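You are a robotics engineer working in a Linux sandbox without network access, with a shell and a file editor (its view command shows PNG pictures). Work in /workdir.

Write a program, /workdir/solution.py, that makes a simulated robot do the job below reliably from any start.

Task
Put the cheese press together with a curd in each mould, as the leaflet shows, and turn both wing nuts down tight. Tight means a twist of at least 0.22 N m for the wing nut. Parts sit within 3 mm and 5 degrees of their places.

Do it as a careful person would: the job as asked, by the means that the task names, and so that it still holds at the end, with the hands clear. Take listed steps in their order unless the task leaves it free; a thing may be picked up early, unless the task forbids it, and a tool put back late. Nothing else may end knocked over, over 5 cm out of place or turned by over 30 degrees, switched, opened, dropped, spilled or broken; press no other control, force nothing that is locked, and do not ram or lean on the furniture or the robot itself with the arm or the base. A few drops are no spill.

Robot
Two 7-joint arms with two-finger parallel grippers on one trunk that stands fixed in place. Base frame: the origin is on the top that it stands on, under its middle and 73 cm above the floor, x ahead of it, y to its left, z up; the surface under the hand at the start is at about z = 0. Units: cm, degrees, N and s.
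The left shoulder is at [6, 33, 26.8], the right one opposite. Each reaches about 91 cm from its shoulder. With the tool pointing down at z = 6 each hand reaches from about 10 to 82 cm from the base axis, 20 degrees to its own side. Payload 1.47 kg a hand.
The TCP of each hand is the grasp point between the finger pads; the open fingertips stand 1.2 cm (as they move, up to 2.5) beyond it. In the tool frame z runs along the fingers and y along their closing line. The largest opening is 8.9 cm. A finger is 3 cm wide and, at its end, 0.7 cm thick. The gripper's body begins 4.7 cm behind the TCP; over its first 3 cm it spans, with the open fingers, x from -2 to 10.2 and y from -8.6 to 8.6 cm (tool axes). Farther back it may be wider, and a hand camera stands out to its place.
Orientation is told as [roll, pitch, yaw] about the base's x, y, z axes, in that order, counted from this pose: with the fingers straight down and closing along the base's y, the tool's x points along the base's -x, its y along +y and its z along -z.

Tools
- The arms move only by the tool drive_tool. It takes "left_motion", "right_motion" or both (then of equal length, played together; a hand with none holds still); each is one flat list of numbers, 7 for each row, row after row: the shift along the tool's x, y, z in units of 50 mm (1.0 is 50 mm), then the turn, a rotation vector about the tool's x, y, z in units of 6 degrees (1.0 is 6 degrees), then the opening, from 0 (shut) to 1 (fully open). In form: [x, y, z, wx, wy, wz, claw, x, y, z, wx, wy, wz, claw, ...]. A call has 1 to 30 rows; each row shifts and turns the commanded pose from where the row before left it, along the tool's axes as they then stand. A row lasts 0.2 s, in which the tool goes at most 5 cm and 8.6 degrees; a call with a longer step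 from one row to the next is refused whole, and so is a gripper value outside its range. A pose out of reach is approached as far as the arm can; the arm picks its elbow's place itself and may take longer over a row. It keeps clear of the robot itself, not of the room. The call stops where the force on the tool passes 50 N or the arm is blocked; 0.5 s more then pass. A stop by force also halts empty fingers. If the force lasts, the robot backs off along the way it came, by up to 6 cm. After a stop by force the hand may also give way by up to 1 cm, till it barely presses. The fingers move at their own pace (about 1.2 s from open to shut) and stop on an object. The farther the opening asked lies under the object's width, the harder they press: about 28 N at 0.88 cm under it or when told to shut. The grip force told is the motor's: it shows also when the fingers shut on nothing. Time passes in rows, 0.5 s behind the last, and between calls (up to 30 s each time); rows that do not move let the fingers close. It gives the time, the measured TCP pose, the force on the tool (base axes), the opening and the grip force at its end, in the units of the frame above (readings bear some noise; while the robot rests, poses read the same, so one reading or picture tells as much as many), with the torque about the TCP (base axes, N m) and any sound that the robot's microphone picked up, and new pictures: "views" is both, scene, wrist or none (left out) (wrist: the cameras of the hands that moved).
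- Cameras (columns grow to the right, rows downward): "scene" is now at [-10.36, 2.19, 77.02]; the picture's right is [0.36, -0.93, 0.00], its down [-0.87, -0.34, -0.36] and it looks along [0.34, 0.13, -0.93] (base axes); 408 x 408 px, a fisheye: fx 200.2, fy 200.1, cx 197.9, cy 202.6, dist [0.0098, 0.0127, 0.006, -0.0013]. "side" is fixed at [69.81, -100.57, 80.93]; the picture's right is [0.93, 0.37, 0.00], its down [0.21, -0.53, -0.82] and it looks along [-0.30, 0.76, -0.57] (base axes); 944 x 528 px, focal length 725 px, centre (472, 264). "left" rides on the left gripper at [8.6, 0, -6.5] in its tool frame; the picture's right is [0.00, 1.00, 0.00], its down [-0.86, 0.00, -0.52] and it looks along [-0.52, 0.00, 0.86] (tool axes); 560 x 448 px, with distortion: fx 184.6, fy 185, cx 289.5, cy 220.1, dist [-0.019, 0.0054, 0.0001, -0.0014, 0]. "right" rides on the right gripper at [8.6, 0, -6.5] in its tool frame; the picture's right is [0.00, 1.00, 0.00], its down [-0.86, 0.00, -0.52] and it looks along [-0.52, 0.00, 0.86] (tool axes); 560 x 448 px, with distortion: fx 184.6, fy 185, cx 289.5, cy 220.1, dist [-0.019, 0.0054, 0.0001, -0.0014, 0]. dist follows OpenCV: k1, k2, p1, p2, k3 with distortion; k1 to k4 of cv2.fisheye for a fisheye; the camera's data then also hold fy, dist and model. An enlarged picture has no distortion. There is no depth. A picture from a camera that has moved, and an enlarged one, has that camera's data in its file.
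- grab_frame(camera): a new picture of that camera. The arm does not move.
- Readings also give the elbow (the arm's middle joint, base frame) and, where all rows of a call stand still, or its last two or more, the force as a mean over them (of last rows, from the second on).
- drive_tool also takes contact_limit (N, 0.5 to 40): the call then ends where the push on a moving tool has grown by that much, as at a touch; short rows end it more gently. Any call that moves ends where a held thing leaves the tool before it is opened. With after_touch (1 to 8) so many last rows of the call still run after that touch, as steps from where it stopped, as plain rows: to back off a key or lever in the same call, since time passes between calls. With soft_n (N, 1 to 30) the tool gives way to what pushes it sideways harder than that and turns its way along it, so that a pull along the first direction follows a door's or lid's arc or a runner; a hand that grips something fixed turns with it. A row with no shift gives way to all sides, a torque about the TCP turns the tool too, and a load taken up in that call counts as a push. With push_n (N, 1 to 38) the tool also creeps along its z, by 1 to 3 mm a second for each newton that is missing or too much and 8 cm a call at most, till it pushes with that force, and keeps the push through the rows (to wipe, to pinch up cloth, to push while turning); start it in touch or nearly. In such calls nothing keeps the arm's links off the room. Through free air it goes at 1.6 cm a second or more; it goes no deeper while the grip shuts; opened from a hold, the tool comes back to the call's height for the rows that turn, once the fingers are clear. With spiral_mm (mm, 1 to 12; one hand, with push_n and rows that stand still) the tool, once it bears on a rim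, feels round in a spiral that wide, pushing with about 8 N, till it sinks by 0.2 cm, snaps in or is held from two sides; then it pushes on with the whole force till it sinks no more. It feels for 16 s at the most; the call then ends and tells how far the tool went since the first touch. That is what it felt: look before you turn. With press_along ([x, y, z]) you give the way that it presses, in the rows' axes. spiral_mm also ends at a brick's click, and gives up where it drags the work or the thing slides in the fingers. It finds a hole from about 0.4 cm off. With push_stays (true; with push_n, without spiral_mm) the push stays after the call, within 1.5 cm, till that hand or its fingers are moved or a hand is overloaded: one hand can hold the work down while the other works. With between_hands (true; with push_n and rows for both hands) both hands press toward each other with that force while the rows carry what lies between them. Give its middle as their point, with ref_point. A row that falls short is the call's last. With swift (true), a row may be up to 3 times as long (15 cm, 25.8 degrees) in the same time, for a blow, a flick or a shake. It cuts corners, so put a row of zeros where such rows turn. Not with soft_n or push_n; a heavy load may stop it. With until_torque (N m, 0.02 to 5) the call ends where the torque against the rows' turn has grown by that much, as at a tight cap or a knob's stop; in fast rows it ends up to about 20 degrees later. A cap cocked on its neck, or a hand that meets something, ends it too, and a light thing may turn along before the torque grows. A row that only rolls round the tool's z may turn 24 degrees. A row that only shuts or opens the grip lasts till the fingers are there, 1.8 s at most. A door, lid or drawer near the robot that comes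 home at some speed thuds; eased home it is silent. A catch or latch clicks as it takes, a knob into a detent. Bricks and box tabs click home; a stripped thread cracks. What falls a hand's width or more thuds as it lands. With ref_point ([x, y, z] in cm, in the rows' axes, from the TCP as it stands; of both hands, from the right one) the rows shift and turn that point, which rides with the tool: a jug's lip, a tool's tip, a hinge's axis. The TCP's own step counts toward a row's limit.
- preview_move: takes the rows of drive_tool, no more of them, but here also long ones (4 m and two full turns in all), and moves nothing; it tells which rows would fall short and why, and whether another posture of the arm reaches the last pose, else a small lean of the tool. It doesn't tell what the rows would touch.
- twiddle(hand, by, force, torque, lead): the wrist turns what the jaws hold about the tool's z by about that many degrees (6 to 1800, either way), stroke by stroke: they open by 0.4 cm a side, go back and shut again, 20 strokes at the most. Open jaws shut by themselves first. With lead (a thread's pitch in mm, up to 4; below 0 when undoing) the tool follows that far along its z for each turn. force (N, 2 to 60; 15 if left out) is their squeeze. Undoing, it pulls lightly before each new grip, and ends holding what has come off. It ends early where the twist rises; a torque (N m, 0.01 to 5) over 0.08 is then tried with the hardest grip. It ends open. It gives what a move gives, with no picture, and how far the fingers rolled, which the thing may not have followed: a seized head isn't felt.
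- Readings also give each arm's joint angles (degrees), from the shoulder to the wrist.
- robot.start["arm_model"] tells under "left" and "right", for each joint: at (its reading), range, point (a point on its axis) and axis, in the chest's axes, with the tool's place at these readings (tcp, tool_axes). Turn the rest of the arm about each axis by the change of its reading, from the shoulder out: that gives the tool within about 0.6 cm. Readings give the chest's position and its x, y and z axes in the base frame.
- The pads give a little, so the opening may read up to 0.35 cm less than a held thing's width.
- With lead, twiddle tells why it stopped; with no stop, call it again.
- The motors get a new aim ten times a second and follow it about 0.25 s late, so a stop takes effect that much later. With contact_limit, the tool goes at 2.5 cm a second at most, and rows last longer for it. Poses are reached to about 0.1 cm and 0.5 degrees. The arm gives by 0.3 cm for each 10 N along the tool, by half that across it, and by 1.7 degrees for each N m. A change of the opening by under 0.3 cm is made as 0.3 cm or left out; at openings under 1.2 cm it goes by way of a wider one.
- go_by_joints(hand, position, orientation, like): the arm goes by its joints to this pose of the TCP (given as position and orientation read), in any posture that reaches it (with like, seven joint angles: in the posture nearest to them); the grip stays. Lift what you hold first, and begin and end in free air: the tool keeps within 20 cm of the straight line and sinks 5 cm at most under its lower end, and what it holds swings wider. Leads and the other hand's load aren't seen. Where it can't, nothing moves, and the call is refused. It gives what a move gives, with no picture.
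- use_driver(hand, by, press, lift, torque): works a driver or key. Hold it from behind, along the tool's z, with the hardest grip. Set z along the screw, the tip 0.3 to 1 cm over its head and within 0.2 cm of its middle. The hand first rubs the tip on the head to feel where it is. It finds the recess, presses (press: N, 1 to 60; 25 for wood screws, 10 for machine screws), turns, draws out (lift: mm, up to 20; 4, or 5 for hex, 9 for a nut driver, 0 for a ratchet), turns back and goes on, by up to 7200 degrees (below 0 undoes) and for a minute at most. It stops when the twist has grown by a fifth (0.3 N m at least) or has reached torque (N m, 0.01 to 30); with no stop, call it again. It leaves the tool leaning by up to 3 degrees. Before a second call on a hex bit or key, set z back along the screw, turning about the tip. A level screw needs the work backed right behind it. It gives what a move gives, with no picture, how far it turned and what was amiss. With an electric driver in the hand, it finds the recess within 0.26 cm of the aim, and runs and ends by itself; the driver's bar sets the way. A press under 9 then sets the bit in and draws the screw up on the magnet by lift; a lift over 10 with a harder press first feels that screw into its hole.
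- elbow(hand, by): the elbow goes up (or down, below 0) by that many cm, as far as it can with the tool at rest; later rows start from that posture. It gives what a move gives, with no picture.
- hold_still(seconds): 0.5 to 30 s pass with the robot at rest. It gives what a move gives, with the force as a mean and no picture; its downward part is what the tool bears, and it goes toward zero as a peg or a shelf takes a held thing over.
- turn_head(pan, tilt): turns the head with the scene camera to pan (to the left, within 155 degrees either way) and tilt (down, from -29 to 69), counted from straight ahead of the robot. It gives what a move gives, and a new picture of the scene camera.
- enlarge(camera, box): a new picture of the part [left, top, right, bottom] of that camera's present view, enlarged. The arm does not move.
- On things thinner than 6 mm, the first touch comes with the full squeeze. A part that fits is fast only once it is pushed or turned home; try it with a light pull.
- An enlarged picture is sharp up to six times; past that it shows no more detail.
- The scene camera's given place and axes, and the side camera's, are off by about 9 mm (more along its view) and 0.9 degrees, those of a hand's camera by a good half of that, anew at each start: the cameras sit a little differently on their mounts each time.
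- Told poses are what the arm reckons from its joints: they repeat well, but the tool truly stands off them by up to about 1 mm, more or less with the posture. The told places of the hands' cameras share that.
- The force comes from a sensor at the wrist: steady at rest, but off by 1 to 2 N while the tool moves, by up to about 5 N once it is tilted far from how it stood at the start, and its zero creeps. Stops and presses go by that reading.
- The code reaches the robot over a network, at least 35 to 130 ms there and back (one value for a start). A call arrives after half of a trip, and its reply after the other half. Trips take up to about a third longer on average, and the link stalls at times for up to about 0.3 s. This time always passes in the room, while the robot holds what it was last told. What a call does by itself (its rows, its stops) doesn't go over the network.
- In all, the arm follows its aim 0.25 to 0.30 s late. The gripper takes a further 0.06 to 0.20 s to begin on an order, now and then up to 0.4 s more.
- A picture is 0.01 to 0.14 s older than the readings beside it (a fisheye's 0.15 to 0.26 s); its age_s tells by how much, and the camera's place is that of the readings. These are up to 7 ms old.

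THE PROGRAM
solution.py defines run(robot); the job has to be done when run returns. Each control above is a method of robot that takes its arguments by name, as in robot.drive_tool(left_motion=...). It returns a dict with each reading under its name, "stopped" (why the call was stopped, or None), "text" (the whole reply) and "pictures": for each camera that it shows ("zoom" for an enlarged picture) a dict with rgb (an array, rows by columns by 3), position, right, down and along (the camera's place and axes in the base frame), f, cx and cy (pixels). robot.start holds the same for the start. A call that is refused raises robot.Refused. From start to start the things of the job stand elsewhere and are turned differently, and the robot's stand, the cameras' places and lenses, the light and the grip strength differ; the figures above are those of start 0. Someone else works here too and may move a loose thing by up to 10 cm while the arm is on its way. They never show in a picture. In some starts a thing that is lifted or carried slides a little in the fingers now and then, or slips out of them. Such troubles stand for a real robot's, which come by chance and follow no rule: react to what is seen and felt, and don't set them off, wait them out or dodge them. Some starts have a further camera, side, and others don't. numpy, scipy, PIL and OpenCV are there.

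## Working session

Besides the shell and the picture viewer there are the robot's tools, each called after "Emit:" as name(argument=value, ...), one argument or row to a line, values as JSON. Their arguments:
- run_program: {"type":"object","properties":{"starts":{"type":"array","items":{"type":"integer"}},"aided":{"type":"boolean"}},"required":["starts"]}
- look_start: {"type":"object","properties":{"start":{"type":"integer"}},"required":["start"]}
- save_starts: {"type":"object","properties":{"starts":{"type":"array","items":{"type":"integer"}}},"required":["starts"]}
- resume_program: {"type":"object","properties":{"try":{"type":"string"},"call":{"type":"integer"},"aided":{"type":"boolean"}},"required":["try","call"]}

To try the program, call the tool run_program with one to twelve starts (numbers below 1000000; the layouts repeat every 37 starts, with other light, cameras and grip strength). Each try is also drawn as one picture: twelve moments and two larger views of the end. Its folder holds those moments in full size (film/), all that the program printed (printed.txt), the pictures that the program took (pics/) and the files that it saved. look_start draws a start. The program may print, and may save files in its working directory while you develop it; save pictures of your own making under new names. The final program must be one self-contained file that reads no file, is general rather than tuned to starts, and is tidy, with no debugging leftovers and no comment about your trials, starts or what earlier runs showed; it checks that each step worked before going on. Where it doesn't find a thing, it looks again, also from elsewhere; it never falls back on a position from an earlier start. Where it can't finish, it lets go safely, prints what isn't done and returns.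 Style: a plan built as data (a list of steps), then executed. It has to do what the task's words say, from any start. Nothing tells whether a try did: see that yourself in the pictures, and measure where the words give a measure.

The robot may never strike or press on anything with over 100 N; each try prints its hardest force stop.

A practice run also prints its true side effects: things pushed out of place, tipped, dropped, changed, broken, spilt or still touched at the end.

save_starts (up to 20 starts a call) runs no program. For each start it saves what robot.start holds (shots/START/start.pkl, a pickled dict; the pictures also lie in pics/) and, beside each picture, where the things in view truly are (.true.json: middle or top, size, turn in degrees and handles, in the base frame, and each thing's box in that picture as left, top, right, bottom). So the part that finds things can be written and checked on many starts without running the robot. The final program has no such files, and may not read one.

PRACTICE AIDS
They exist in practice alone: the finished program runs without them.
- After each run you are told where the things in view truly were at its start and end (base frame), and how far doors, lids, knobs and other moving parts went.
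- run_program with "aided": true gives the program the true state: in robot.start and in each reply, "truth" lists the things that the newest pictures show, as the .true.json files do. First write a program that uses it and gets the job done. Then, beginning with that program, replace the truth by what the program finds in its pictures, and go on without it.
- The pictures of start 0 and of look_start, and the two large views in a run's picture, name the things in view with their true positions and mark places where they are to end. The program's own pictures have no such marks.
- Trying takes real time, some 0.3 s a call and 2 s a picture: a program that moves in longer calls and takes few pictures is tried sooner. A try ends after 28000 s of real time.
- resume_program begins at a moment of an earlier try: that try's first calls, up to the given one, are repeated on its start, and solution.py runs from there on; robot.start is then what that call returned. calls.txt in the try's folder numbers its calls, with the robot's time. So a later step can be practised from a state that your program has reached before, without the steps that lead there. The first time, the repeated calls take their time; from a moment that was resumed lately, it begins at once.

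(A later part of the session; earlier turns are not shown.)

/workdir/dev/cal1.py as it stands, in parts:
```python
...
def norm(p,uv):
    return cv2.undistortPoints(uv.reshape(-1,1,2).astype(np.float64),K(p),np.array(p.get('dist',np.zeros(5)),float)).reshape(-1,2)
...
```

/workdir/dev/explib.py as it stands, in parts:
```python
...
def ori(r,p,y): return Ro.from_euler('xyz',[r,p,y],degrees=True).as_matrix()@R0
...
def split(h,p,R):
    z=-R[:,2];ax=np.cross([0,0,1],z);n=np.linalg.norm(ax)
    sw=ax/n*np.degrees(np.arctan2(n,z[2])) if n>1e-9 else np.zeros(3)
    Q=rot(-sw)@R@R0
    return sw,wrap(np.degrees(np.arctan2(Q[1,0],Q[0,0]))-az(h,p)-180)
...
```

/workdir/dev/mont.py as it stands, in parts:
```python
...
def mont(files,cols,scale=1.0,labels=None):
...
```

View /workdir/start0/pics/000_side.png

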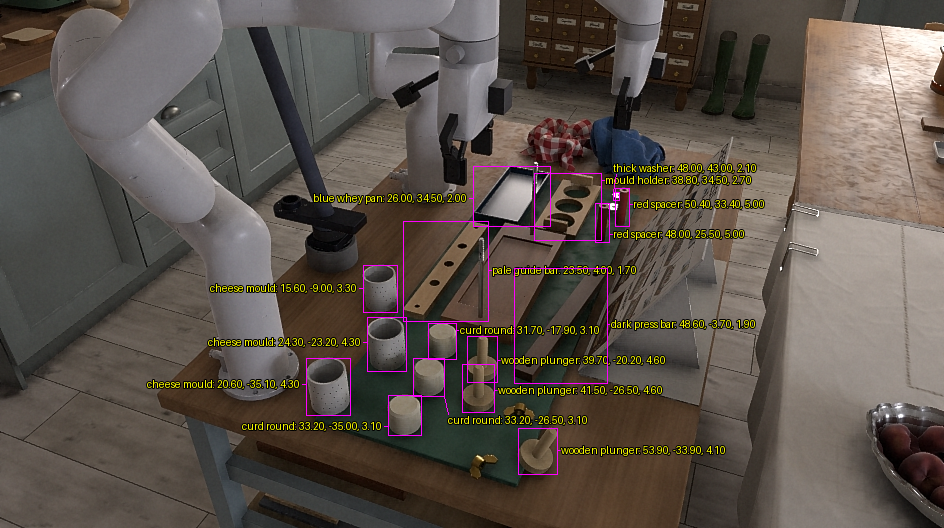

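View /workdir/start0/pics/000_scene.png

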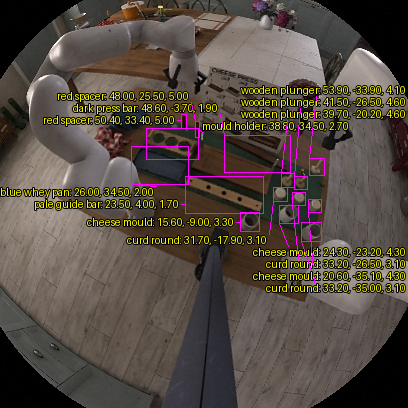

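```bash
cd /workdir; cat dev/mont.py dev/truth.py dev/meas.py dev/e1.py dev/e2.py; ls shots/0 shots/0/pics; python3 -c "
import json;d=json.load(open('shots/0/pics/000_scene.true.json'));print(json.dumps(d)[:2500])"
```

```text
import cv2,numpy as np,sys
def mont(files,cols,scale=1.0,labels=None):
    ims=[cv2.imread(f) if isinstance(f,str) else f for f in files]
    ims=[cv2.resize(i,None,fx=scale,fy=scale,interpolation=cv2.INTER_AREA if scale<1 else cv2.INTER_CUBIC) for i in ims]
    h=max(i.shape[0] for i in ims);w=max(i.shape[1] for i in ims)
    rows=(len(ims)+cols-1)//cols
    M=np.zeros((rows*h,cols*w,3),np.uint8)
    for k,i in enumerate(ims):
        r,c=divmod(k,cols);M[r*h:r*h+i.shape[0],c*w:c*w+i.shape[1]]=i
        if labels: cv2.putText(M,str(labels[k]),(c*w+5,r*h+20),0,0.6,(0,255,255),2)
    return M
import json,glob
def truth(s):
    T={}
    for f in glob.glob(f'/workdir/shots/{s}/pics/*.true.json'):
        for t in json.load(open(f))['things']:
            T[(t['name'],tuple(t['centre']))]=t
    return [T[k] for k in sorted(T)]
import sys,pickle,inspect;sys.path.insert(0,'dev')
from mont import mont
for f in('src/a_geometry.py','src/c_fit.py','dev/dims.py'): exec(open(f).read())
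np.set_printoptions(precision=3,suppress=True,linewidth=170)
CAL0={'right':np.array([-0.243,0.26,0.222,0.24,0.129,-0.265]),'left':np.array([-0.265,0.21,0.51,0.01,0.11,0.3])}
L=[l for l in pickle.load(open('runs/007_start0/log.pkl','rb')) if l['tag']!='q']+[l for l in pickle.load(open('runs/004_start0/log.pkl','rb')) if l['tag'][0]=='z']
for l in L:
    c=CAL0[l['hand']];l['v']=View(l['pic'],pose(c[:3],turn(c[3:])))
def overlay(view,items,crop=None,scale=1):
    im=cv2.resize(view.rgb[...,::-1].copy(),None,fx=scale,fy=scale,interpolation=cv2.INTER_CUBIC)
    for sh,fr in items:
        P=carry(fr,sh.outline(carry(inverse(fr),view.eye)));ok=view.open_to(P,[(sh,fr,-.03)])
        for u in view.project(P[ok])[0]: cv2.circle(im,tuple(np.round(((u+.5)*scale-.5)*16).astype(int)),14,(255,0,255),-1,cv2.LINE_AA,4)
    return im
def measure(fn,fr,views,free,init={},play=(2,2,2,.01,.01,5),reach=.6,widths=(.4,.3,.2,.12,.08)):
    P={k:v.default for k,v in inspect.signature(fn).parameters.items()};P.update(init)
    for w in widths:
        sh=fn(**P);f=fit_edges(sh,fr,views,play=play,reach=reach);fr=f.pose;reach=.2
        J=[];Off=[];St=[];Sz=[]
        shs=[fn(**{**P,k:P[k]+1e-5}) for k in free]
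        for v in views:
            m=match_edges(sh,fr,[v],[],w)
            if not m: continue
            e=carry(inverse(fr),v.eye);pts=sh.outline(e);seen=v.open_to(carry(fr,pts),[(sh,fr,-.03)])
            D=[(((s.outline(e)-pts)[seen]@fr[:3,:3].T)*m[1]).sum(1)/1e-5 if len(s.points)==len(pts) else np.zeros(seen.sum()) for s in shs]
            J.append(np.c_[m[1],np.cross(m[0]-fr[:3,3],m[1]),np.array(D).T]);Off.append(m[3]);St.append(m[4]);Sz.append(m[2])
        J,Off,St,Sz=map(np.concatenate,(J,Off,St,Sz));x=np.zeros(J.shape[1])
        pr=np.diag(1/np.r_[play[:3],np.radians(play[3:]),[.5]*len(free)]**2)
        for sp in np.linspace(.6,.3,8)*w:
            W=St**2/(St**2+.35**2)*np.sqrt(St)*np.exp(-.5*((Off-(J@x)[:,None])/np.hypot(sp,.5*Sz)[:,None])**2)
            W=W/(W.sum(1,keepdims=True)+.3)/(.03**2+(1.5*Sz[:,None])**2)
            x=np.linalg.solve(J.T*W.sum(1)@J+pr,J.T@(W*Off).sum(1))
        fr=pose(fr[:3,3]+x[:3],turn(np.degrees(x[3:6]))@fr[:3,:3])
        for k,d in zip(free,x[6:]): P[k]+=d
    print(fn.__name__,fr[:3,3],turn_vector(fr[:3,:3]),round(f.support,2),{k:round(float(P[k]),3) for k in free})
    return fn(**P),fr
def V(hand,*tags): return [l['v'] for l in L if l['hand']==hand and (l['tag'] in tags or 'z' in tags and l['tag'][0]=='z')]
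if __name__=='__main__':
    ims=[]
    y=lambda a:turn(Z*a)
    for fn,fr,h,tags,free in[
     (s_pan,pose((26,34.5,1),y(90)),'left',('pan','z'),'L W H t f'),
     (s_holder,pose((38.8,34.5,1),y(90)),'left',('holder','z'),'L W H r s tx tl tw T'),
     (s_mould,pose((24.3,-23.2,1)),'right',('mould',),'R r H f'),
     (s_curd,pose((33.2,-35,1)),'right',('curd','wmould'),'R H c r'),
     (s_plunger,pose((41.5,-26.5,1)),'right',('plunger','wnut'),'R h r H c rt'),
     (s_spacer,pose((48,25.5,1)),'left',('spacer','wwasher'),'R r H'),
     (s_washer,pose((48,43,1.8)),'left',('washer',),'R r'),
     (s_guide,pose((23.5,4,1),y(90)),'right',('guide','z'),'L W H r rx R s'),
     (s_dark,pose((48.6,-3.7,1),y(82)),'right',('dark','z'),'L W H r rx')]:
        vs=V(h,*tags);s,f=measure(fn,fr,vs,free.split());ims.append(overlay(V(h,tags[0])[-1],[(s,f)]))
    for h in('right','left'):
        s,f=measure(s_base,pose((35.5,4,1),y(90)),V(h,'rod','wrod','z'),'L W H l w d rx top th'.split(),reach=1.2,widths=(1,.8,.6,.4,.3,.2,.12,.08))
    ims+=[overlay(v,[(s,f)]) for v in (V('left','z10')[0],*V('left','rod'))]
    cv2.imwrite('tmp/a.png',mont(ims,4,.85))
def run(robot):
    b=B(robot)
    b.move('left',[30,45,30],ori(0,0,90))
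    b.move('right',[35,-5,30],ori(0,0,-90))
    # small steps
    for st in (0.03,0.05,0.1,0.2):
        out=[]
        for k in range(4):
            p=b.pose('right')[0]
            b.last=robot.drive_tool(right_motion=[st/5*(1 if k<3 else -1),0,0,0,0,0,1])
            out.append((b.pose('right')[0]-p).round(2).tolist()+b.last['right_orientation'])
        print(st,out)
    for st in (0.1,0.2,0.4):
        out=[]
        for k in range(4):
            p=b.pose('right')[0]
            b.last=robot.drive_tool(right_motion=[0,0,0,0,0,st/6*(1 if k<3 else -1),1])
            out.append((b.pose('right')[0]-p).round(2).tolist()+b.last['right_orientation'])
        print('rot',st,out)
    for k in range(8):
        b.move('right',[35,-5,29-k*.5],ori(0,0,-90),step=0.25)
    for k in range(6):
        b.last=robot.drive_tool(right_motion=[0,0,-0.05,0,0,0,1]*2)
        print(b.last['right_position'],b.last['right_orientation'])
    # reach near the shoulder
    b.move('right',[30,-22,25],ori(0,0,-160))
    for xy in ((15,-24),(14,-21),(17,-26),(18,-35),(20,-40),(12,-19),(9,-20),(10,-23),(15,-47),(21,-32)):
        for tilt in (0,20):
            out=''
            for psi in (-135,-90,-45,0,45,90,135):
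                a=np.radians(az('right',xy));sw=np.array([-np.sin(a),np.cos(a),0])*tilt
                R=join('right',xy,sw,psi)
                rows=b.rows('right',[([*xy,20],R),([*xy,6],R)],step=6)
                if len(rows)>30: out+=' ?';continue
                r=robot.preview_move(right_motion=[float(x) for r in rows for x in r])
                t=r['text']
                out+=' %d:%s'%(psi,'ok' if 'fall short' not in t else 'NO')
                if psi in(0,) : t0=t
            print(xy,tilt,out,t0[:230])
    b.save()
def run(robot):
    b=B(robot)
    b.move('left',[30,45,30],ori(0,0,90))
    b.move('right',[35,-5,30],ori(0,10,-60))
    rng=np.random.default_rng(0)
    b.shot('right','q',[200,100,300,180])
    for k in range(24):
        row=np.r_[rng.normal(0,0.08,3)/5*(k<8 or k>=16),rng.normal(0,0.3,3)/6*(k>=8),1]
        b.last=robot.drive_tool(right_motion=[float(x) for x in row]+[0,0,0,0,0,0,1.])
        b.shot('right','q',[200,100,300,180]); b.log[-1]['row']=row
    for l in b.log: l['pic']={k:v for k,v in l['pic'].items() if k!='rgb'}
    def views(h,tag,t,size,specs):
        for d,yaw,down in specs:
            p,R=look(t,d,yaw,down)
            if p[2]<22: b.move(h,[*b.pose(h)[0][:2],max(b.pose(h)[0][2],23)],b.pose(h)[1],quiet=True); b.move(h,[p[0],p[1],23],R,quiet=True)
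            b.move(h,p,R)
            b.last=robot.hold_still(seconds=0.5)
            b.zoom(h,tag,t,size)
            b.shot(h,'w'+tag,[100,0,480,304])
    views('right','rod',(35,-10.5,16),8,[(18,-180,60),(18,-90,55),(16,-20,50)])
    b.move('right',[35,-20,26],b.pose('right')[1])
    views('right','nut',(48,-25,1.5),8,[(24,-180,85),(26,-90,60),(26,-20,55),(26,-230,60)])
    views('right','plunger',(41.5,-26.5,4),12,[(26,-240,55),(26,-30,50)])
    views('right','curd',(33.2,-35,3),9,[(26,-180,55),(26,-290,50)])
    views('right','mould',(24.3,-23.2,4),12,[(26,-180,80),(26,-180,50),(26,-90,55)])
    views('right','guide',(23.5,-5,2),16,[(28,-180,80),(28,-180,55)])
    views('right','dark',(46.8,-16,2),12,[(28,-100,80),(28,-20,55)])
    # gripper seen from the left hand
    b.move('right',[38,-8,30],ori(0,0,-10))
    p,R=look((38,-8,38),36,-90,15,off=5);b.move('left',p,R)
    for yaw,op in ((0,1),(0,.5),(0,0),(-90,0),(-180,0),(-180,1),(-270,1)):
        b.move('right',[38,-8,30],ori(0,0,yaw),op=op); b.last=robot.drive_tool(right_motion=[0,0,0,0,0,0,op])
        b.zoom('left','grip',(38,-8,38),34)
    b.move('right',[30,-35,30],ori(0,0,-180))
    views('left','rod',(35,18.5,16),8,[(18,180,60),(18,270,55)])
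    b.move('left',[35,30,26],b.pose('left')[1])
    views('left','washer',(48,40,2),11,[(24,180,85),(26,270,45),(26,20,50)])
    views('left','spacer',(48,28,5),13,[(26,240,75),(28,20,50)])
    views('left','holder',(38.8,34.5,2),28,[(28,180,80),(28,270,50)])
    views('left','pan',(26,34.5,2),28,[(28,180,80),(28,270,50)])
    b.save()
shots/0:
pics
start.pkl

shots/0/pics:
000_left.json
000_left.png
000_left.true.json
000_right.json
000_right.png
000_right.true.json
000_scene.json
000_scene.png
000_scene.true.json
000_side.json
000_side.png
000_side.true.json
{"time_s": 0.0, "things": [{"name": "blue whey pan", "centre": [26.0, 34.5, 2.0], "size": [23.5, 10.0, 2.0], "yaw": -90.0, "tilt": 0, "foot_top_z": [1.0, 3.0], "box": [131, 146, 188, 184]}, {"name": "mould holder", "centre": [38.8, 34.5, 2.7], "size": [22.5, 9.0, 3.4], "yaw": -90.0, "tilt": 0, "foot_top_z": [1.0, 4.4], "box": [146, 128, 198, 159]}, {"name": "cheese mould", "centre": [15.6, -9.0, 3.3], "size": [5.8, 5.8, 6.5], "yaw": 92.0, "tilt": 0, "foot_top_z": [0.0, 6.5], "box": [240, 212, 259, 231]}, {"name": "curd round", "centre": [31.7, -17.9, 3.1], "size": [4.7, 4.7, 4.2], "yaw": 167.0, "tilt": 0, "foot_top_z": [1.0, 5.2], "box": [273, 187, 287, 201]}, {"name": "wooden plunger", "centre": [39.7, -20.2, 4.6], "size": [4.9, 4.9, 7.2], "yaw": -93.0, "tilt": 0, "foot_top_z": [1.0, 8.2], "box": [281, 173, 294, 187]}, {"name": "cheese mould", "centre": [24.3, -23.2, 4.3], "size": [5.8, 5.8, 6.5], "yaw": -91.0, "tilt": 0, "foot_top_z": [1.0, 7.5], "box": [279, 205, 298, 223]}, {"name": "curd round", "centre": [33.2, -26.5, 3.1], "size": [4.7, 4.7, 4.2], "yaw": -90.0, "tilt": 0, "foot_top_z": [1.0, 5.2], "box": [292, 192, 305, 205]}, {"name": "wooden plunger", "centre": [41.5, -26.5, 4.6], "size": [4.9, 4.9, 7.2],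 "yaw": -90.0, "tilt": 0, "foot_top_z": [1.0, 8.2], "box": [294, 176, 307, 189]}, {"name": "cheese mould", "centre": [20.6, -35.1, 4.3], "size": [5.8, 5.8, 6.5], "yaw": -96.0, "tilt": 0, "foot_top_z": [1.0, 7.5], "box": [301, 222, 321, 241]}, {"name": "curd round", "centre": [33.2, -35.0, 3.1], "size": [4.7, 4.7, 4.2], "yaw": -90.0, "tilt": 0, "foot_top_z": [1.0, 5.2], "box": [308, 199, 321, 212]}, {"name": "wooden plunger", "centre": [53.9, -33.9, 4.1], "size": [4.9, 4.9, 7.2], "yaw": 77.0, "tilt": 20, "foot_top_z": [-0.2, 8.5], "box": [309, 158, 324, 175]}, {"name": "pale guide bar", "centre": [23.5, 4.0, 1.7], "size": [32.0, 4.0, 1.4], "yaw": -90.0, "tilt": 0, "foot_top_z": [1.0, 2.4], "box": [185, 176, 263, 213]}, {"name": "dark press bar", "centre": [48.6, -3.7, 1.9], "size": [32.0, 3.2, 1.8], "yaw": 82.0, "tilt": 0, "foot_top_z": [1.0, 2.8], "box": [224, 135, 290, 172]}, {"name": "red spacer", "centre": [50.4, 33.4, 5.0], "size": [2.0, 2.0, 8.0], "yaw": -134.0, "tilt": 0, "foot_top_z": [1.0, 9.0], "box": [181, 114, 186, 128]}, {"name": "thick washer", "centre": [48.0, 43.0, 2.1], "size": [2.8, 2.8, 0.5], "yaw": -90.0, "tilt": 0, "foot_top_z": [1.8, 2.3]}, {"name": "red spacer", "centre": [48.0, 25.5, 5.0], "size": [2.0, 2.0, 8.0], "yaw": -90
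```

```bash
cd /workdir; ls runs/003_start0 runs/003_start0/pics | head -40; ls tmp; python3 - <<'E'
import pickle,sys,cv2
sys.path.insert(0,'dev')
from mont import mont
L=pickle.load(open('runs/007_start0/log.pkl','rb'))
ims=[l['pic']['rgb'][...,::-1].copy() for l in L if l['tag'] in('nut','rod','washer')]
print(len(ims))
cv2.imwrite('tmp/a.png',mont(ims,4,.7))
E
```

```text
runs/003_start0:
calls.txt
film
film.png
pics
printed.txt
solution.py

runs/003_start0/pics:
000_left.json
000_left.png
000_right.json
000_right.png
000_scene.json
000_scene.png
000_side.json
000_side.png
001_scene.json
001_scene.png
002_zoom.json
002_zoom.png
005_right.json
005_right.png
006_scene.json
006_scene.png
008_right.json
008_right.png
009_zoom.json
009_zoom.png
010_zoom.json
010_zoom.png
011_zoom.json
011_zoom.png
012_zoom.json
012_zoom.png
013_zoom.json
013_zoom.png
a.png
b.png
leaf.png
side0.png
side1.png
side2.png
12
```

View /workdir/tmp/a.png

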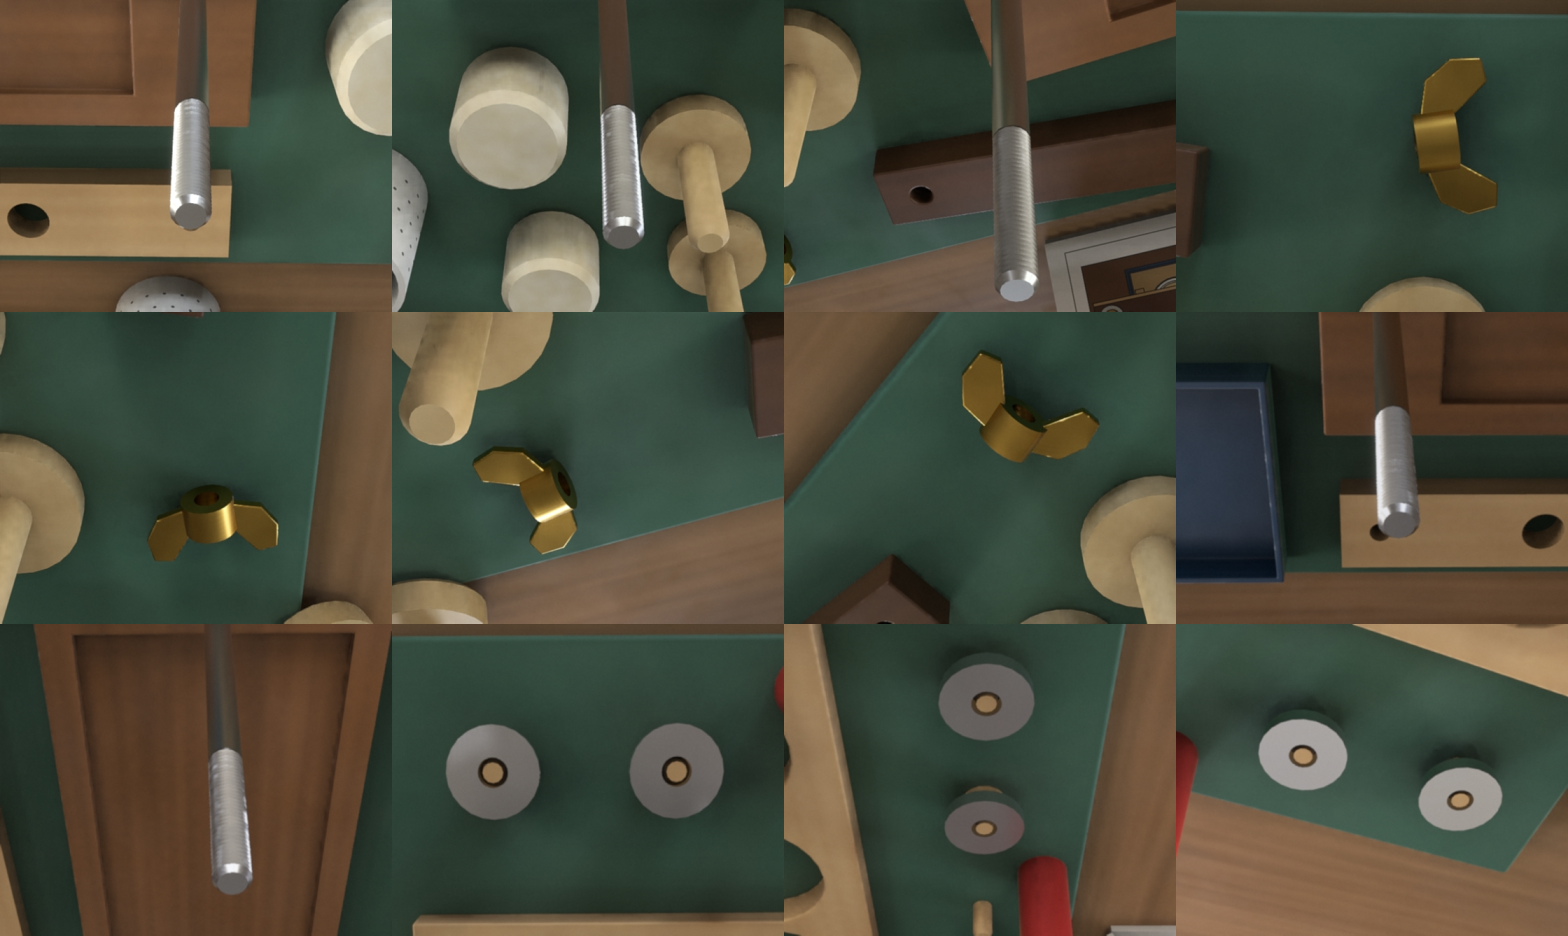

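View /workdir/tmp/leaf.png

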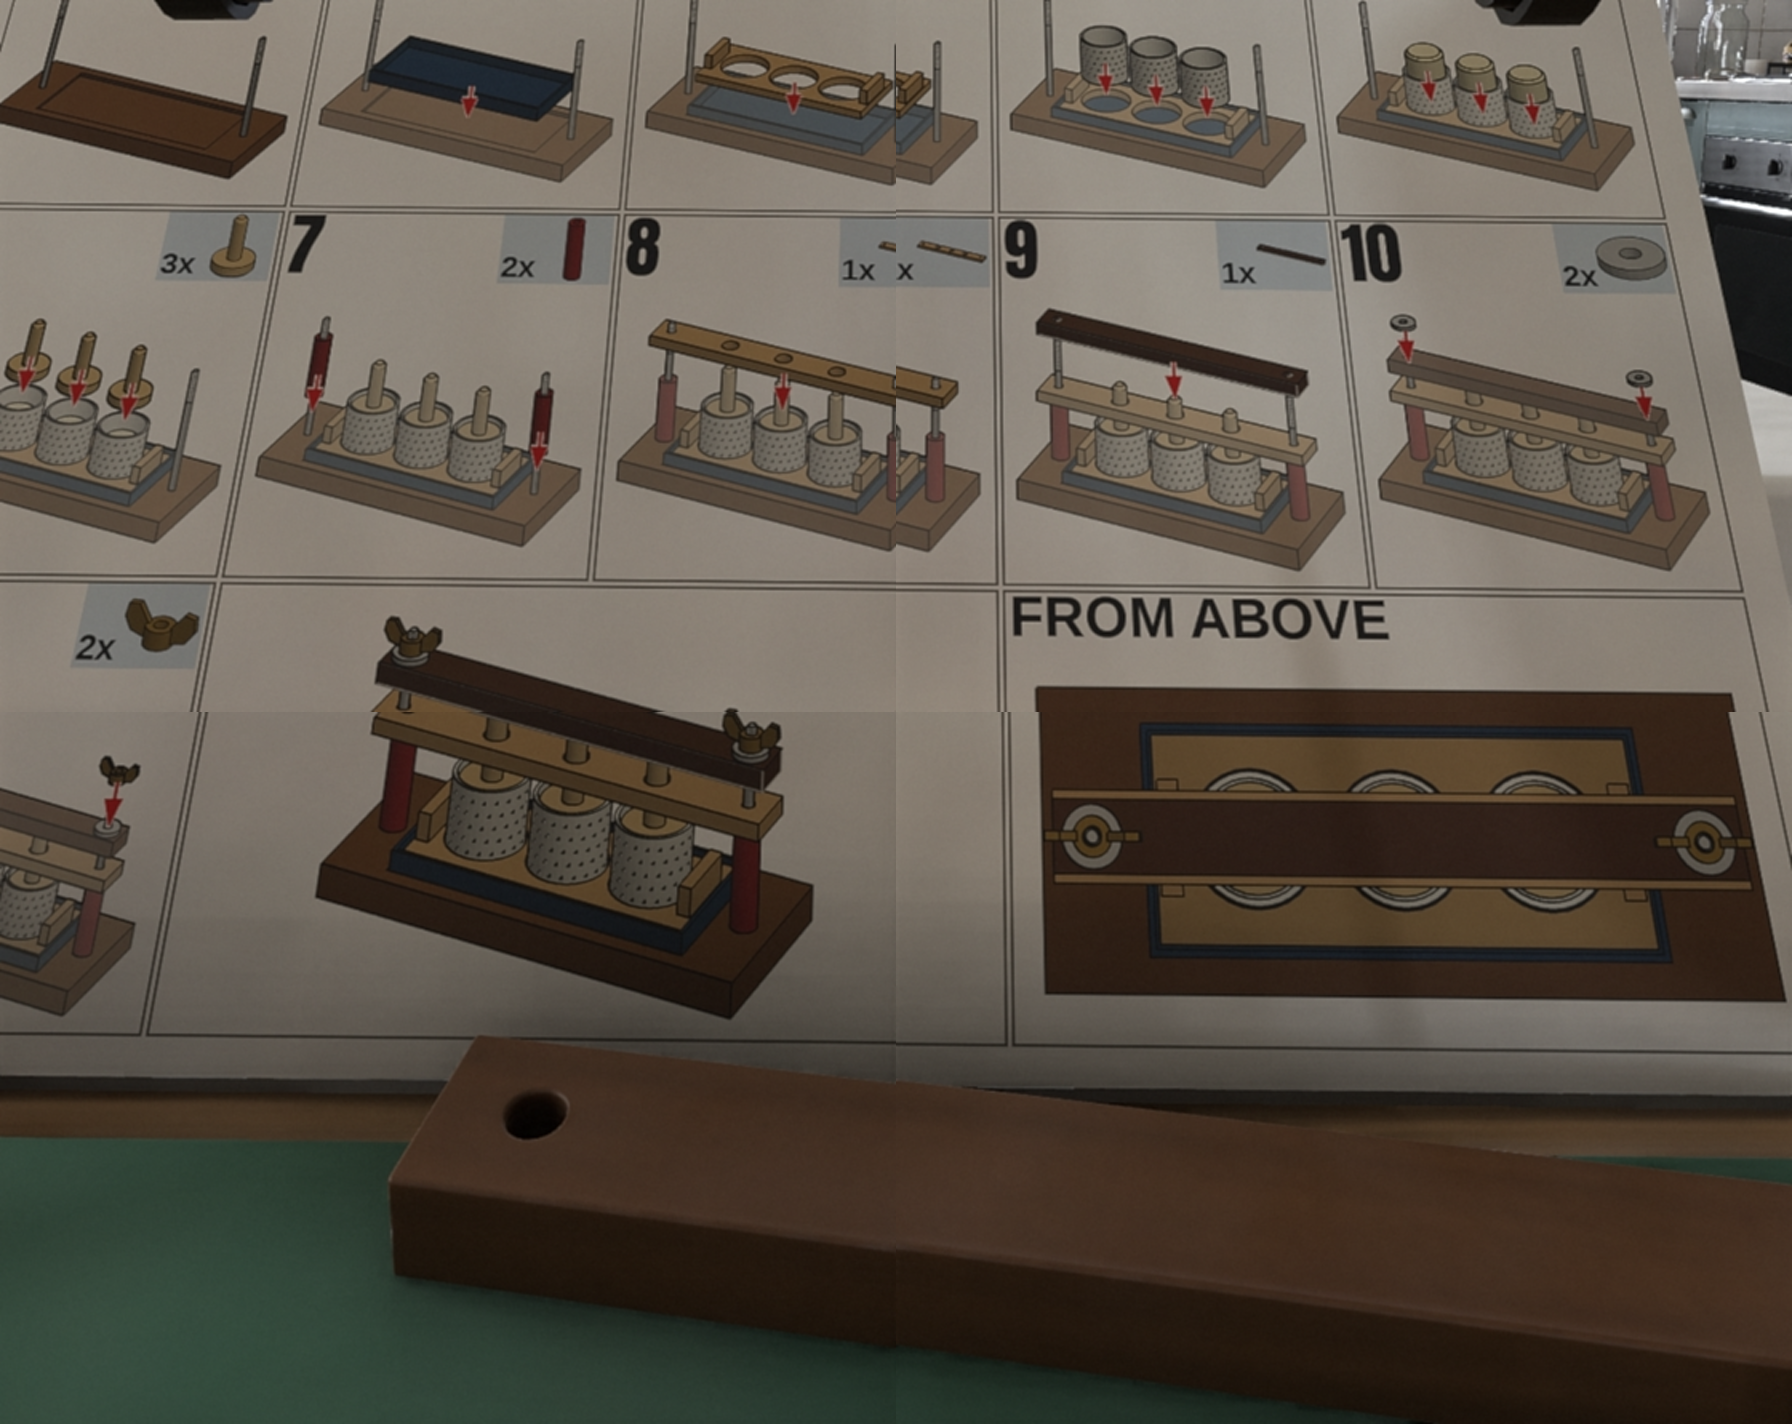

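```bash
cd /workdir; python3 - <<'E'
import pickle,sys
exec(open('dev/explib.py').read())
for s in range(37):
    d=pickle.load(open(f'shots/{s}/start.pkl','rb'))
    o=''
    for h in('left','right'):
        p=np.array(d[h+'_position']);R=ori(*d[h+'_orientation'])
        sw,psi=split(h,p,R)
        o+=f" | {p.round().astype(int)} sw{np.linalg.norm(sw):.0f} psi{psi:.0f} {np.array(d[h+'_joint angles']).round().astype(int)}"
    if s%2==0: print(s,o)
print(d['arm_model']['right']); print([k for k in d])
E
sed -n '/^def run/,$p' runs/004_start0/solution.py; head -30 runs/007_start0/printed.txt | cut -c1-200
```

```text
0  | [49 31 27] sw0 psi-177 [  76  -22  -65  119  -21   72 -160] | [ 36 -16  36] sw0 psi150 [  64  -30  -25  120  -12   88 -138]
2  | [36 16 32] sw0 psi-150 [  62  -30  -25  127  -12   80 -138] | [ 38 -11  33] sw0 psi145 [  48  -19  -11  119   -4   79 -142]
4  | [37 28 31] sw0 psi-170 [  64  -44  -38  132  -25   86 -144] | [53 -9 27] sw0 psi153 [   4   10   25   98   -5   73 -150]
6  | [41 22 29] sw0 psi-163 [  82  -39  -49  128  -29   82 -135] | [38 -8 35] sw0 psi143 [  46  -14   -8  112   -2   82 -141]
8  | [35 18 34] sw0 psi-152 [  49  -31  -16  126   -8   84 -144] | [ 67 -33  22] sw0 psi180 [ 32  34 -45  82  25  74 166]
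10  | [37 12 32] sw0 psi-146 [  61  -21  -22  121   -8   79 -138] | [ 36 -15  33] sw0 psi149 [  60  -28  -23  124  -10   82 -139]
12  | [42 20 27] sw0 psi-160 [  77  -30  -48  128  -23   75 -140] | [38 -8 36] sw0 psi142 [  42  -13   -4  109   -1   84 -141]
14  | [41 22 26] sw0 psi-162 [  37  -22  -17  132   -7   69 -156] | [ 37 -11  32] sw0 psi145 [  48  -19  -11  121   -4   78 -142]
16  | [43 25 28] sw0 psi-168 [  74  -32  -50  126  -24   78 -146] | [ 37 -12  30] sw0 psi146 [  54  -20  -16  124   -6   76 -140]
18  | [36 15 32] sw0 psi-149 [  62  -28  -24  126  -11   80 -138] | [ 35 -18  35] sw0 psi153 [  62  -34  -25  124  -14   88 -138]
20  | [37 28 33] sw0 psi-170 [  79  -52  -43  127  -33   96 -134] | [39 -6 28] sw0 psi140 [  36  -10    4  119    1   71 -141]
22  | [43 17 28] sw0 psi-157 [  39  -15  -14  124   -4   71 -154] | [ 37 -13  35] sw0 psi147 [  60  -24  -21  118   -8   84 -139]
24  | [46 37 30] sw0 psi175 [-59 -23  45 120  17  77 160] | [38 -7 35] sw0 psi142 [  41  -12   -2  110    0   83 -141]
26  | [41 22 26] sw0 psi-162 [  37  -22  -17  134   -7   68 -156] | [ 37 -13  33] sw0 psi147 [  62  -24  -23  121   -9   81 -138]
28  | [42 20 29] sw0 psi-160 [  38  -20  -16  125   -5   74 -155] | [ 38 -10  33] sw0 psi144 [  49  -18  -11  118   -4   79 -141]
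30  | [38  8 28] sw0 psi-142 [  47  -14   -8  122   -2   72 -140] | [ 41 -22  32] sw0 psi163 [  78  -36  -45  123  -25   84 -139]
32  | [41 22 28] sw0 psi-162 [  37  -22  -17  130   -7   72 -156] | [ 36 -15  36] sw0 psi149 [  58  -26  -20  119   -9   86 -140]
34  | [38 26 33] sw0 psi-168 [  64  -40  -37  127  -23   87 -144] | [38 -9 31] sw0 psi143 [  46  -15   -8  120   -2   75 -141]
36  | [40 29 29] sw0 psi-173 [  56  -36  -38  132  -22   79 -152] | [ 38 -10  36] sw0 psi144 [  46  -16   -8  112   -2   84 -142]
{'at': [46.23, -15.87, -8.4, 112.18, -2.32, 83.55, -141.58], 'range': [[-175.0, 175.0], [-116.0, 118.0], [-175.0, 175.0], [-3.0, 181.0], [-175.0, 175.0], [-95.0, 178.0], [-175.0, 175.0]], 'point': [[6.0, -33.0, 0.0], [6.0, -33.0, 0.0], [0.46, -38.79, 28.19], [4.47, -35.71, 29.61], [32.02, -14.27, 33.44], [32.02, -14.27, 33.44], [37.97, -9.55, 23.74]], 'axis': [[0.0, 0.0, 1.0], [-0.7221, 0.6918, 0.0], [-0.1892, -0.1975, 0.9619], [-0.6171, 0.7859, 0.04], [0.7787, 0.6172, -0.1126], [-0.6212, 0.7837, -0.0002], [0.0, -0.0003, -1.0]], 'slides': [False, False, False, False, False, False, False], 'tcp': [37.97, -9.56, 8.76], 'tool_axes': [[-1.0, 0.0004, 0.0], [0.0004, 1.0, -0.0003], [0.0, -0.0003, -1.0]]}
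['stopped', 'text', 'clock', 'left_position', 'left_orientation', 'left_force', 'left_moment', 'left_opening', 'left_finger_force', 'left_joint angles', 'left_elbow', 'right_position', 'right_orientation', 'right_force', 'right_moment', 'right_opening', 'right_finger_force', 'right_joint angles', 'right_elbow', 'chest position', 'chest axes', 'head pan, tilt', 'pictures', 'arm_model']
def run(robot):
    global T0
    T0=time.time()
    print(os.getcwd(),sys.version)
    b=B(robot)
    b.move('left',[30,45,30],ori(0,0,0))
    print(b.last['text'],b.last.keys())
    views=[([38,-22,26],(0,15,0)),([30,-26,24],(0,15,-45)),([34,-26,24],(0,15,-90)),([34,-22,26],(0,15,-135)),([30,-26,26],(0,15,-180)),([34,-28,24],(0,15,-225)),([34,-24,24],(0,15,-270)),([34,-24,22],(15,30,-180)),([34,-24,22],(-15,0,-90)),([34,-10,24],(0,30,-90)),([35,4,26],(0,15,-90)),([35,4,26],(0,15,0))]
    for i,(p,o) in enumerate(views):
        b.move('right',p,ori(*o))
        r=b.shot('right',f'v{i}')
        r=b.shot('right',f'z{i}',[150,30,430,254])
        if i==0: print(r.keys(),r['text'])
    b.move('right',[30,-30,30],ori(0,0,-30))
    views=[([38,30,22],(0,15,0)),([36,34,22],(0,15,45)),([36,34,22],(0,15,90)),([36,34,22],(0,15,135)),([32,34,22],(0,15,180)),([36,30,22],(0,15,225)),([36,30,22],(0,15,270)),([36,30,22],(15,30,180)),([36,30,22],(-15,0,90)),([35,4,26],(0,15,90)),([35,4,26],(0,15,0))]
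    for i,(p,o) in enumerate(views):
        b.move('left',p,ori(*o))
        b.shot('left',f'v{i}')
        b.shot('left',f'z{i}',[150,30,430,254])
    print(robot.preview_move(left_motion=[0,0,0,0,0,10,1]*3))
    pickle.dump(b.log,open('log.pkl','wb'))
left [30 45 30] err [-0.02  0.03  0.05] [-0.1  0.  -0.1] [23.0, -53.1, -32.0, 138.9, -25.0, 89.6, -87.5] None 2.6 3.4
right [35 -5 30] err [0.01 0.03 0.05] [ 0.04  0.14 -0.08] [57.5, -17.0, -16.6, 122.7, 5.3, 71.8, -80.0] None 4.5 5.7
right [ 34.5 -10.5  26.5] err [ 0.02  0.04 -0.04] [ 0.2  -0.2   0.17] [40.1, -16.1, -4.4, 126.3, 4.1, 76.7, 34.5] None 39.4 34.7
right [ 35.   -10.09  26.5 ] err [-0.05 -0.06 -0.  ] [0.1 0.  0.1] [49.2, -13.0, -4.3, 123.5, -10.9, 79.6, -42.2] None 44.0 39.2
right [ 34.96 -10.49  24.89] err [ 0.04 -0.02 -0.03] [ 0.07  0.19 -0.1 ] [58.9, -27.3, -10.3, 141.8, -25.6, 60.9, -98.7] None 48.7 43.1
right [ 35 -20  26] err [-0.03 -0.09 -0.04] [ 0.04 -0.44  0.06] [54.2, -44.1, -16.3, 150.3, -30.8, 66.0, -107.2] None 51.5 45.5
right [ 43.63 -25.    16.78] err [-0.02 -0.01  0.03] [-0.1   0.2   0.17] [16.6, -21.7, -3.5, 154.1, -9.2, 32.4, 20.1] None 57.2 52.4
right [ 48.   -21.5   18.93] err [-0.04  0.   -0.01] [ 0.2   0.2  -0.23] [28.9, -1.8, -9.7, 125.2, -9.8, 60.0, -65.4] None 63.1 58.9
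right [ 43.3  -23.29  18.55] err [-0.03 -0.03  0.03] [-0.24  0.19 -0.17] [36.5, -21.5, -17.8, 147.6, -22.2, 44.5, -125.7] None 68.5 64.8
right [ 50.25 -27.68  18.93] err [ 0.05  0.01 -0.05] [-0.22 -0.05  0.22] [12.5, 1.9, -8.9, 120.7, 8.0, 63.0, 49.4] None 77.2 75.3
right [ 44.   -30.83  21.05] err [-0.    0.01 -0.01] [-0.32  0.15  0.07] [8.9, -10.2, -11.4, 130.0, 10.1, 67.9, 53.4] None 81.2 79.5
right [ 35.9  -23.26  20.55] err [ 0.03 -0.03  0.01] [-0.11  0.18 -0.26] [46.1, -40.2, -17.0, 156.7, -33.1, 57.7, -100.7] None 89.0 89.8
right [ 38.2  -35.    20.05] err [ 0.03 -0.03 -0.05] [0.1  0.   0.08] [14.2, -15.8, -16.2, 135.6, -4.7, 73.7, 1.0] None 95.3 97.5
right [ 30.99 -41.08  19.55] err [ 0.05 -0.04 -0.04] [-0.13 -0.05 -0.33] [-15.0, -40.6, -16.3, 157.3, 9.0, 64.7, 79.0] None 100.9 104.2
right [ 21.63 -23.2   21.57] err [-0.02 -0.02  0.01] [0.1  0.   0.12] [30.3, -78.2, 7.9, 169.8, 1.9, 78.9, 32.2] None 106.4 110.7
right [ 30.77 -23.2   20.55] err [-0.1  -0.01 -0.05] [-0.09  0.1   0.03] [25.2, -23.8, -7.5, 142.0, 3.0, 79.6, 17.8] None 110.3 115.0
right [ 24.3  -18.2   21.05] err [-0.02  0.01 -0.08] [-0.   -0.19 -0.05] [51.2, -39.0, -2.6, 152.4, -11.1, 77.4, -37.2] None 115.6 121.1
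right [21.17 -5.   21.54] err [ 0.04 -0.01  0.06] [ 0.2  -0.3  -0.06] [36.0, -38.5, 28.9, 150.8, 9.1, 58.4, 56.0] None 121.0 127.3
right [29.65 -5.   20.69] err [-0.08 -0.03 -0.03] [ 0.19  0.1  -0.25] [29.1, -11.1, 14.1, 130.9, 13.1, 70.7, 37.4] None 125.3 131.6
right [ 46.4  -18.29  21.54] err [-0.03  0.    0.01] [-0.1   0.02  0.1 ] [25.6, -10.3, -9.5, 131.6, 10.1, 54.1, -69.6] None 130.3 137.2
right [ 41.02 -13.9   20.69] err [ 0.1  -0.01  0.1 ] [0.01 0.32 0.18] [35.8, -17.7, -2.1, 141.0, -15.4, 49.6, -117.2] None 135.2 142.9
right [38 -8 30] err [-0.09  0.03 -0.13] [-0.09 -0.49 -0.1 ] [41.7, -14.5, -3.0, 120.5, -1.2, 73.7, -130.8] None 138.1 145.3
left [38.   16.22 49.53] err [ 0.11 -0.   -0.06] [0.1  0.13 0.05] [-4.3, -27.6, -0.1, 113.0, 49.0, 96.4, 90.8] None 142.3 151.4
right [38 -8 30] err [ 0.06 -0.02  0.08] [-0.   0.2  0.4] [42.6, -14.0, -4.2, 119.5, -0.9, 74.6, -141.6] None 143.0 152.3
right [38 -8 30] err [ 0.04 -0.02 -0.05] [0.1 0.1 0.1] [42.6, -14.1, -4.2, 119.9, -0.9, 74.2, -141.4] None 145.6 154.5
right [38 -8 30] err [ 0.02  0.   -0.05] [-0.2  0.  -0.3] [42.6, -14.0, -4.0, 119.8, -1.2, 74.4, -140.6] None 147.8 156.6
right [38 -8 30] err [-0.04  0.07 -0.04] [0.  0.  0.1] [32.4, -14.2, 5.1, 119.9, 1.3, 74.2, -53.1] None 151.9 160.6
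right [38 -8 30] err [-0.04  0.05 -0.05] [-0.1 -0.   0.2] [22.1, -14.6, 14.3, 119.9, 3.6, 74.3, 34.7] None 156.1 164.7
right [38 -8 30] err [ 0.   -0.02 -0.01] [-0.1 -0.1 -0.1] [22.0, -14.6, 14.2, 119.9, 3.6, 74.4, 34.9] None 158.2 166.8
right [38 -8 30] err [-0.01 -0.02  0.01] [ 0.   0.  -0.2] [14.0, -15.3, 21.2, 119.8, 5.7, 74.6, 123.2] None 161.5 170.8
```

```bash
cd /workdir; cat runs/004_start0/pics/$(ls runs/004_start0/pics | grep zoom.json | head -1); echo; head -c 1500 runs/004_start0/printed.txt; python3 - <<'E'
import pickle
L=pickle.load(open('runs/004_start0/log.pkl','rb'))
print({k:v for k,v in L[1]['pic'].items() if k!='rgb'}); print(L[1]['state'])
E
```

```text
{"position": [31.4, -22.04, 34.52], "right": [-0.0036, 1.0, -0.0004], "down": [0.9615, 0.0036, 0.275], "along": [0.275, 0.0007, -0.9615], "f": 361.2, "cx": 277.4, "cy": 378.4, "age_s": 0.023}
/workdir/runs/004_start0 3.13.15 (main, Aug  5 2026, 12:25:43) [GCC 15.3.0]
left [30. 45. 30.] err [ 0.01  0.07 -0.01] [ 0.  -0.1  0.1] [41.2, -63.8, -39.2, 137.4, -35.0, 98.3, -164.4] None 2.2 2.8
clock: 2.8
left_position: [30.01, 45.07, 29.99]
left_orientation: [0.0, -0.1, 0.1]
left_force: [-0.1, 0.0, -0.1]
left_mean force: [-0.55, 0.3, -0.16]
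left_moment: [-0.01, -0.01, 0.01]
left_opening: 8.88
left_finger_force: 0.0
left_joint angles: [41.2, -63.8, -39.2, 137.4, -35.0, 98.3, -164.4]
left_elbow: [-10.3, 51.58, 43.39]
right_position: [35.73, -16.03, 36.02]
right_orientation: [0.0, 0.0, 0.0]
right_force: [0.0, -0.1, -0.1]
right_mean force: [-0.02, -0.06, -0.08]
right_moment: [0.02, 0.0, 0.0]
right_opening: 8.88
right_finger_force: 0.0
right_joint angles: [64.1, -29.6, -25.2, 119.7, -12.2, 87.5, -137.6]
right_elbow: [3.49, -43.3, 54.61]
left joints allow a turn about the tool's z of: [60.0, -360.0]
chest position: [0.01, 0.01, 26.81]
chest axes: [[1.0, 0.0, 0.0], [0.0, 1.0, 0.0], [0.0, 0.0, 1.0]]
head pan, tilt: [21.2, 68.8] dict_keys(['stopped', 'text', 'clock', 'left_position', 'left_orientation', 'left_force', 'left_mean force', 'left_moment', 'left_opening', 'left_finger_force', 'left_joint angles', 'left_elbow', 'right_position', 'right_orientation', 'right_force', 'right_mean force', 'right_moment', 'right_opening', 'right_finger_force', 'right_joint angles', 'right_elbow', "left joints allow a turn about the tool's z of", 'chest position', 'chest axes', 'head pan, tilt{'position': array([ 31.4 , -22.04,  34.52]), 'right': array([-3.6e-03,  1.0e+00, -4.0e-04]), 'down': array([0.9615, 0.0036, 0.275 ]), 'along': array([ 2.750e-01,  7.000e-04, -9.615e-01]), 'f': 361.2, 'cx': 277.4, 'cy': 378.4, 'age_s': 0.023}Traceback (most recent call last):
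  File "<stdin>", line 3, in <module>
KeyError: 'state'
```

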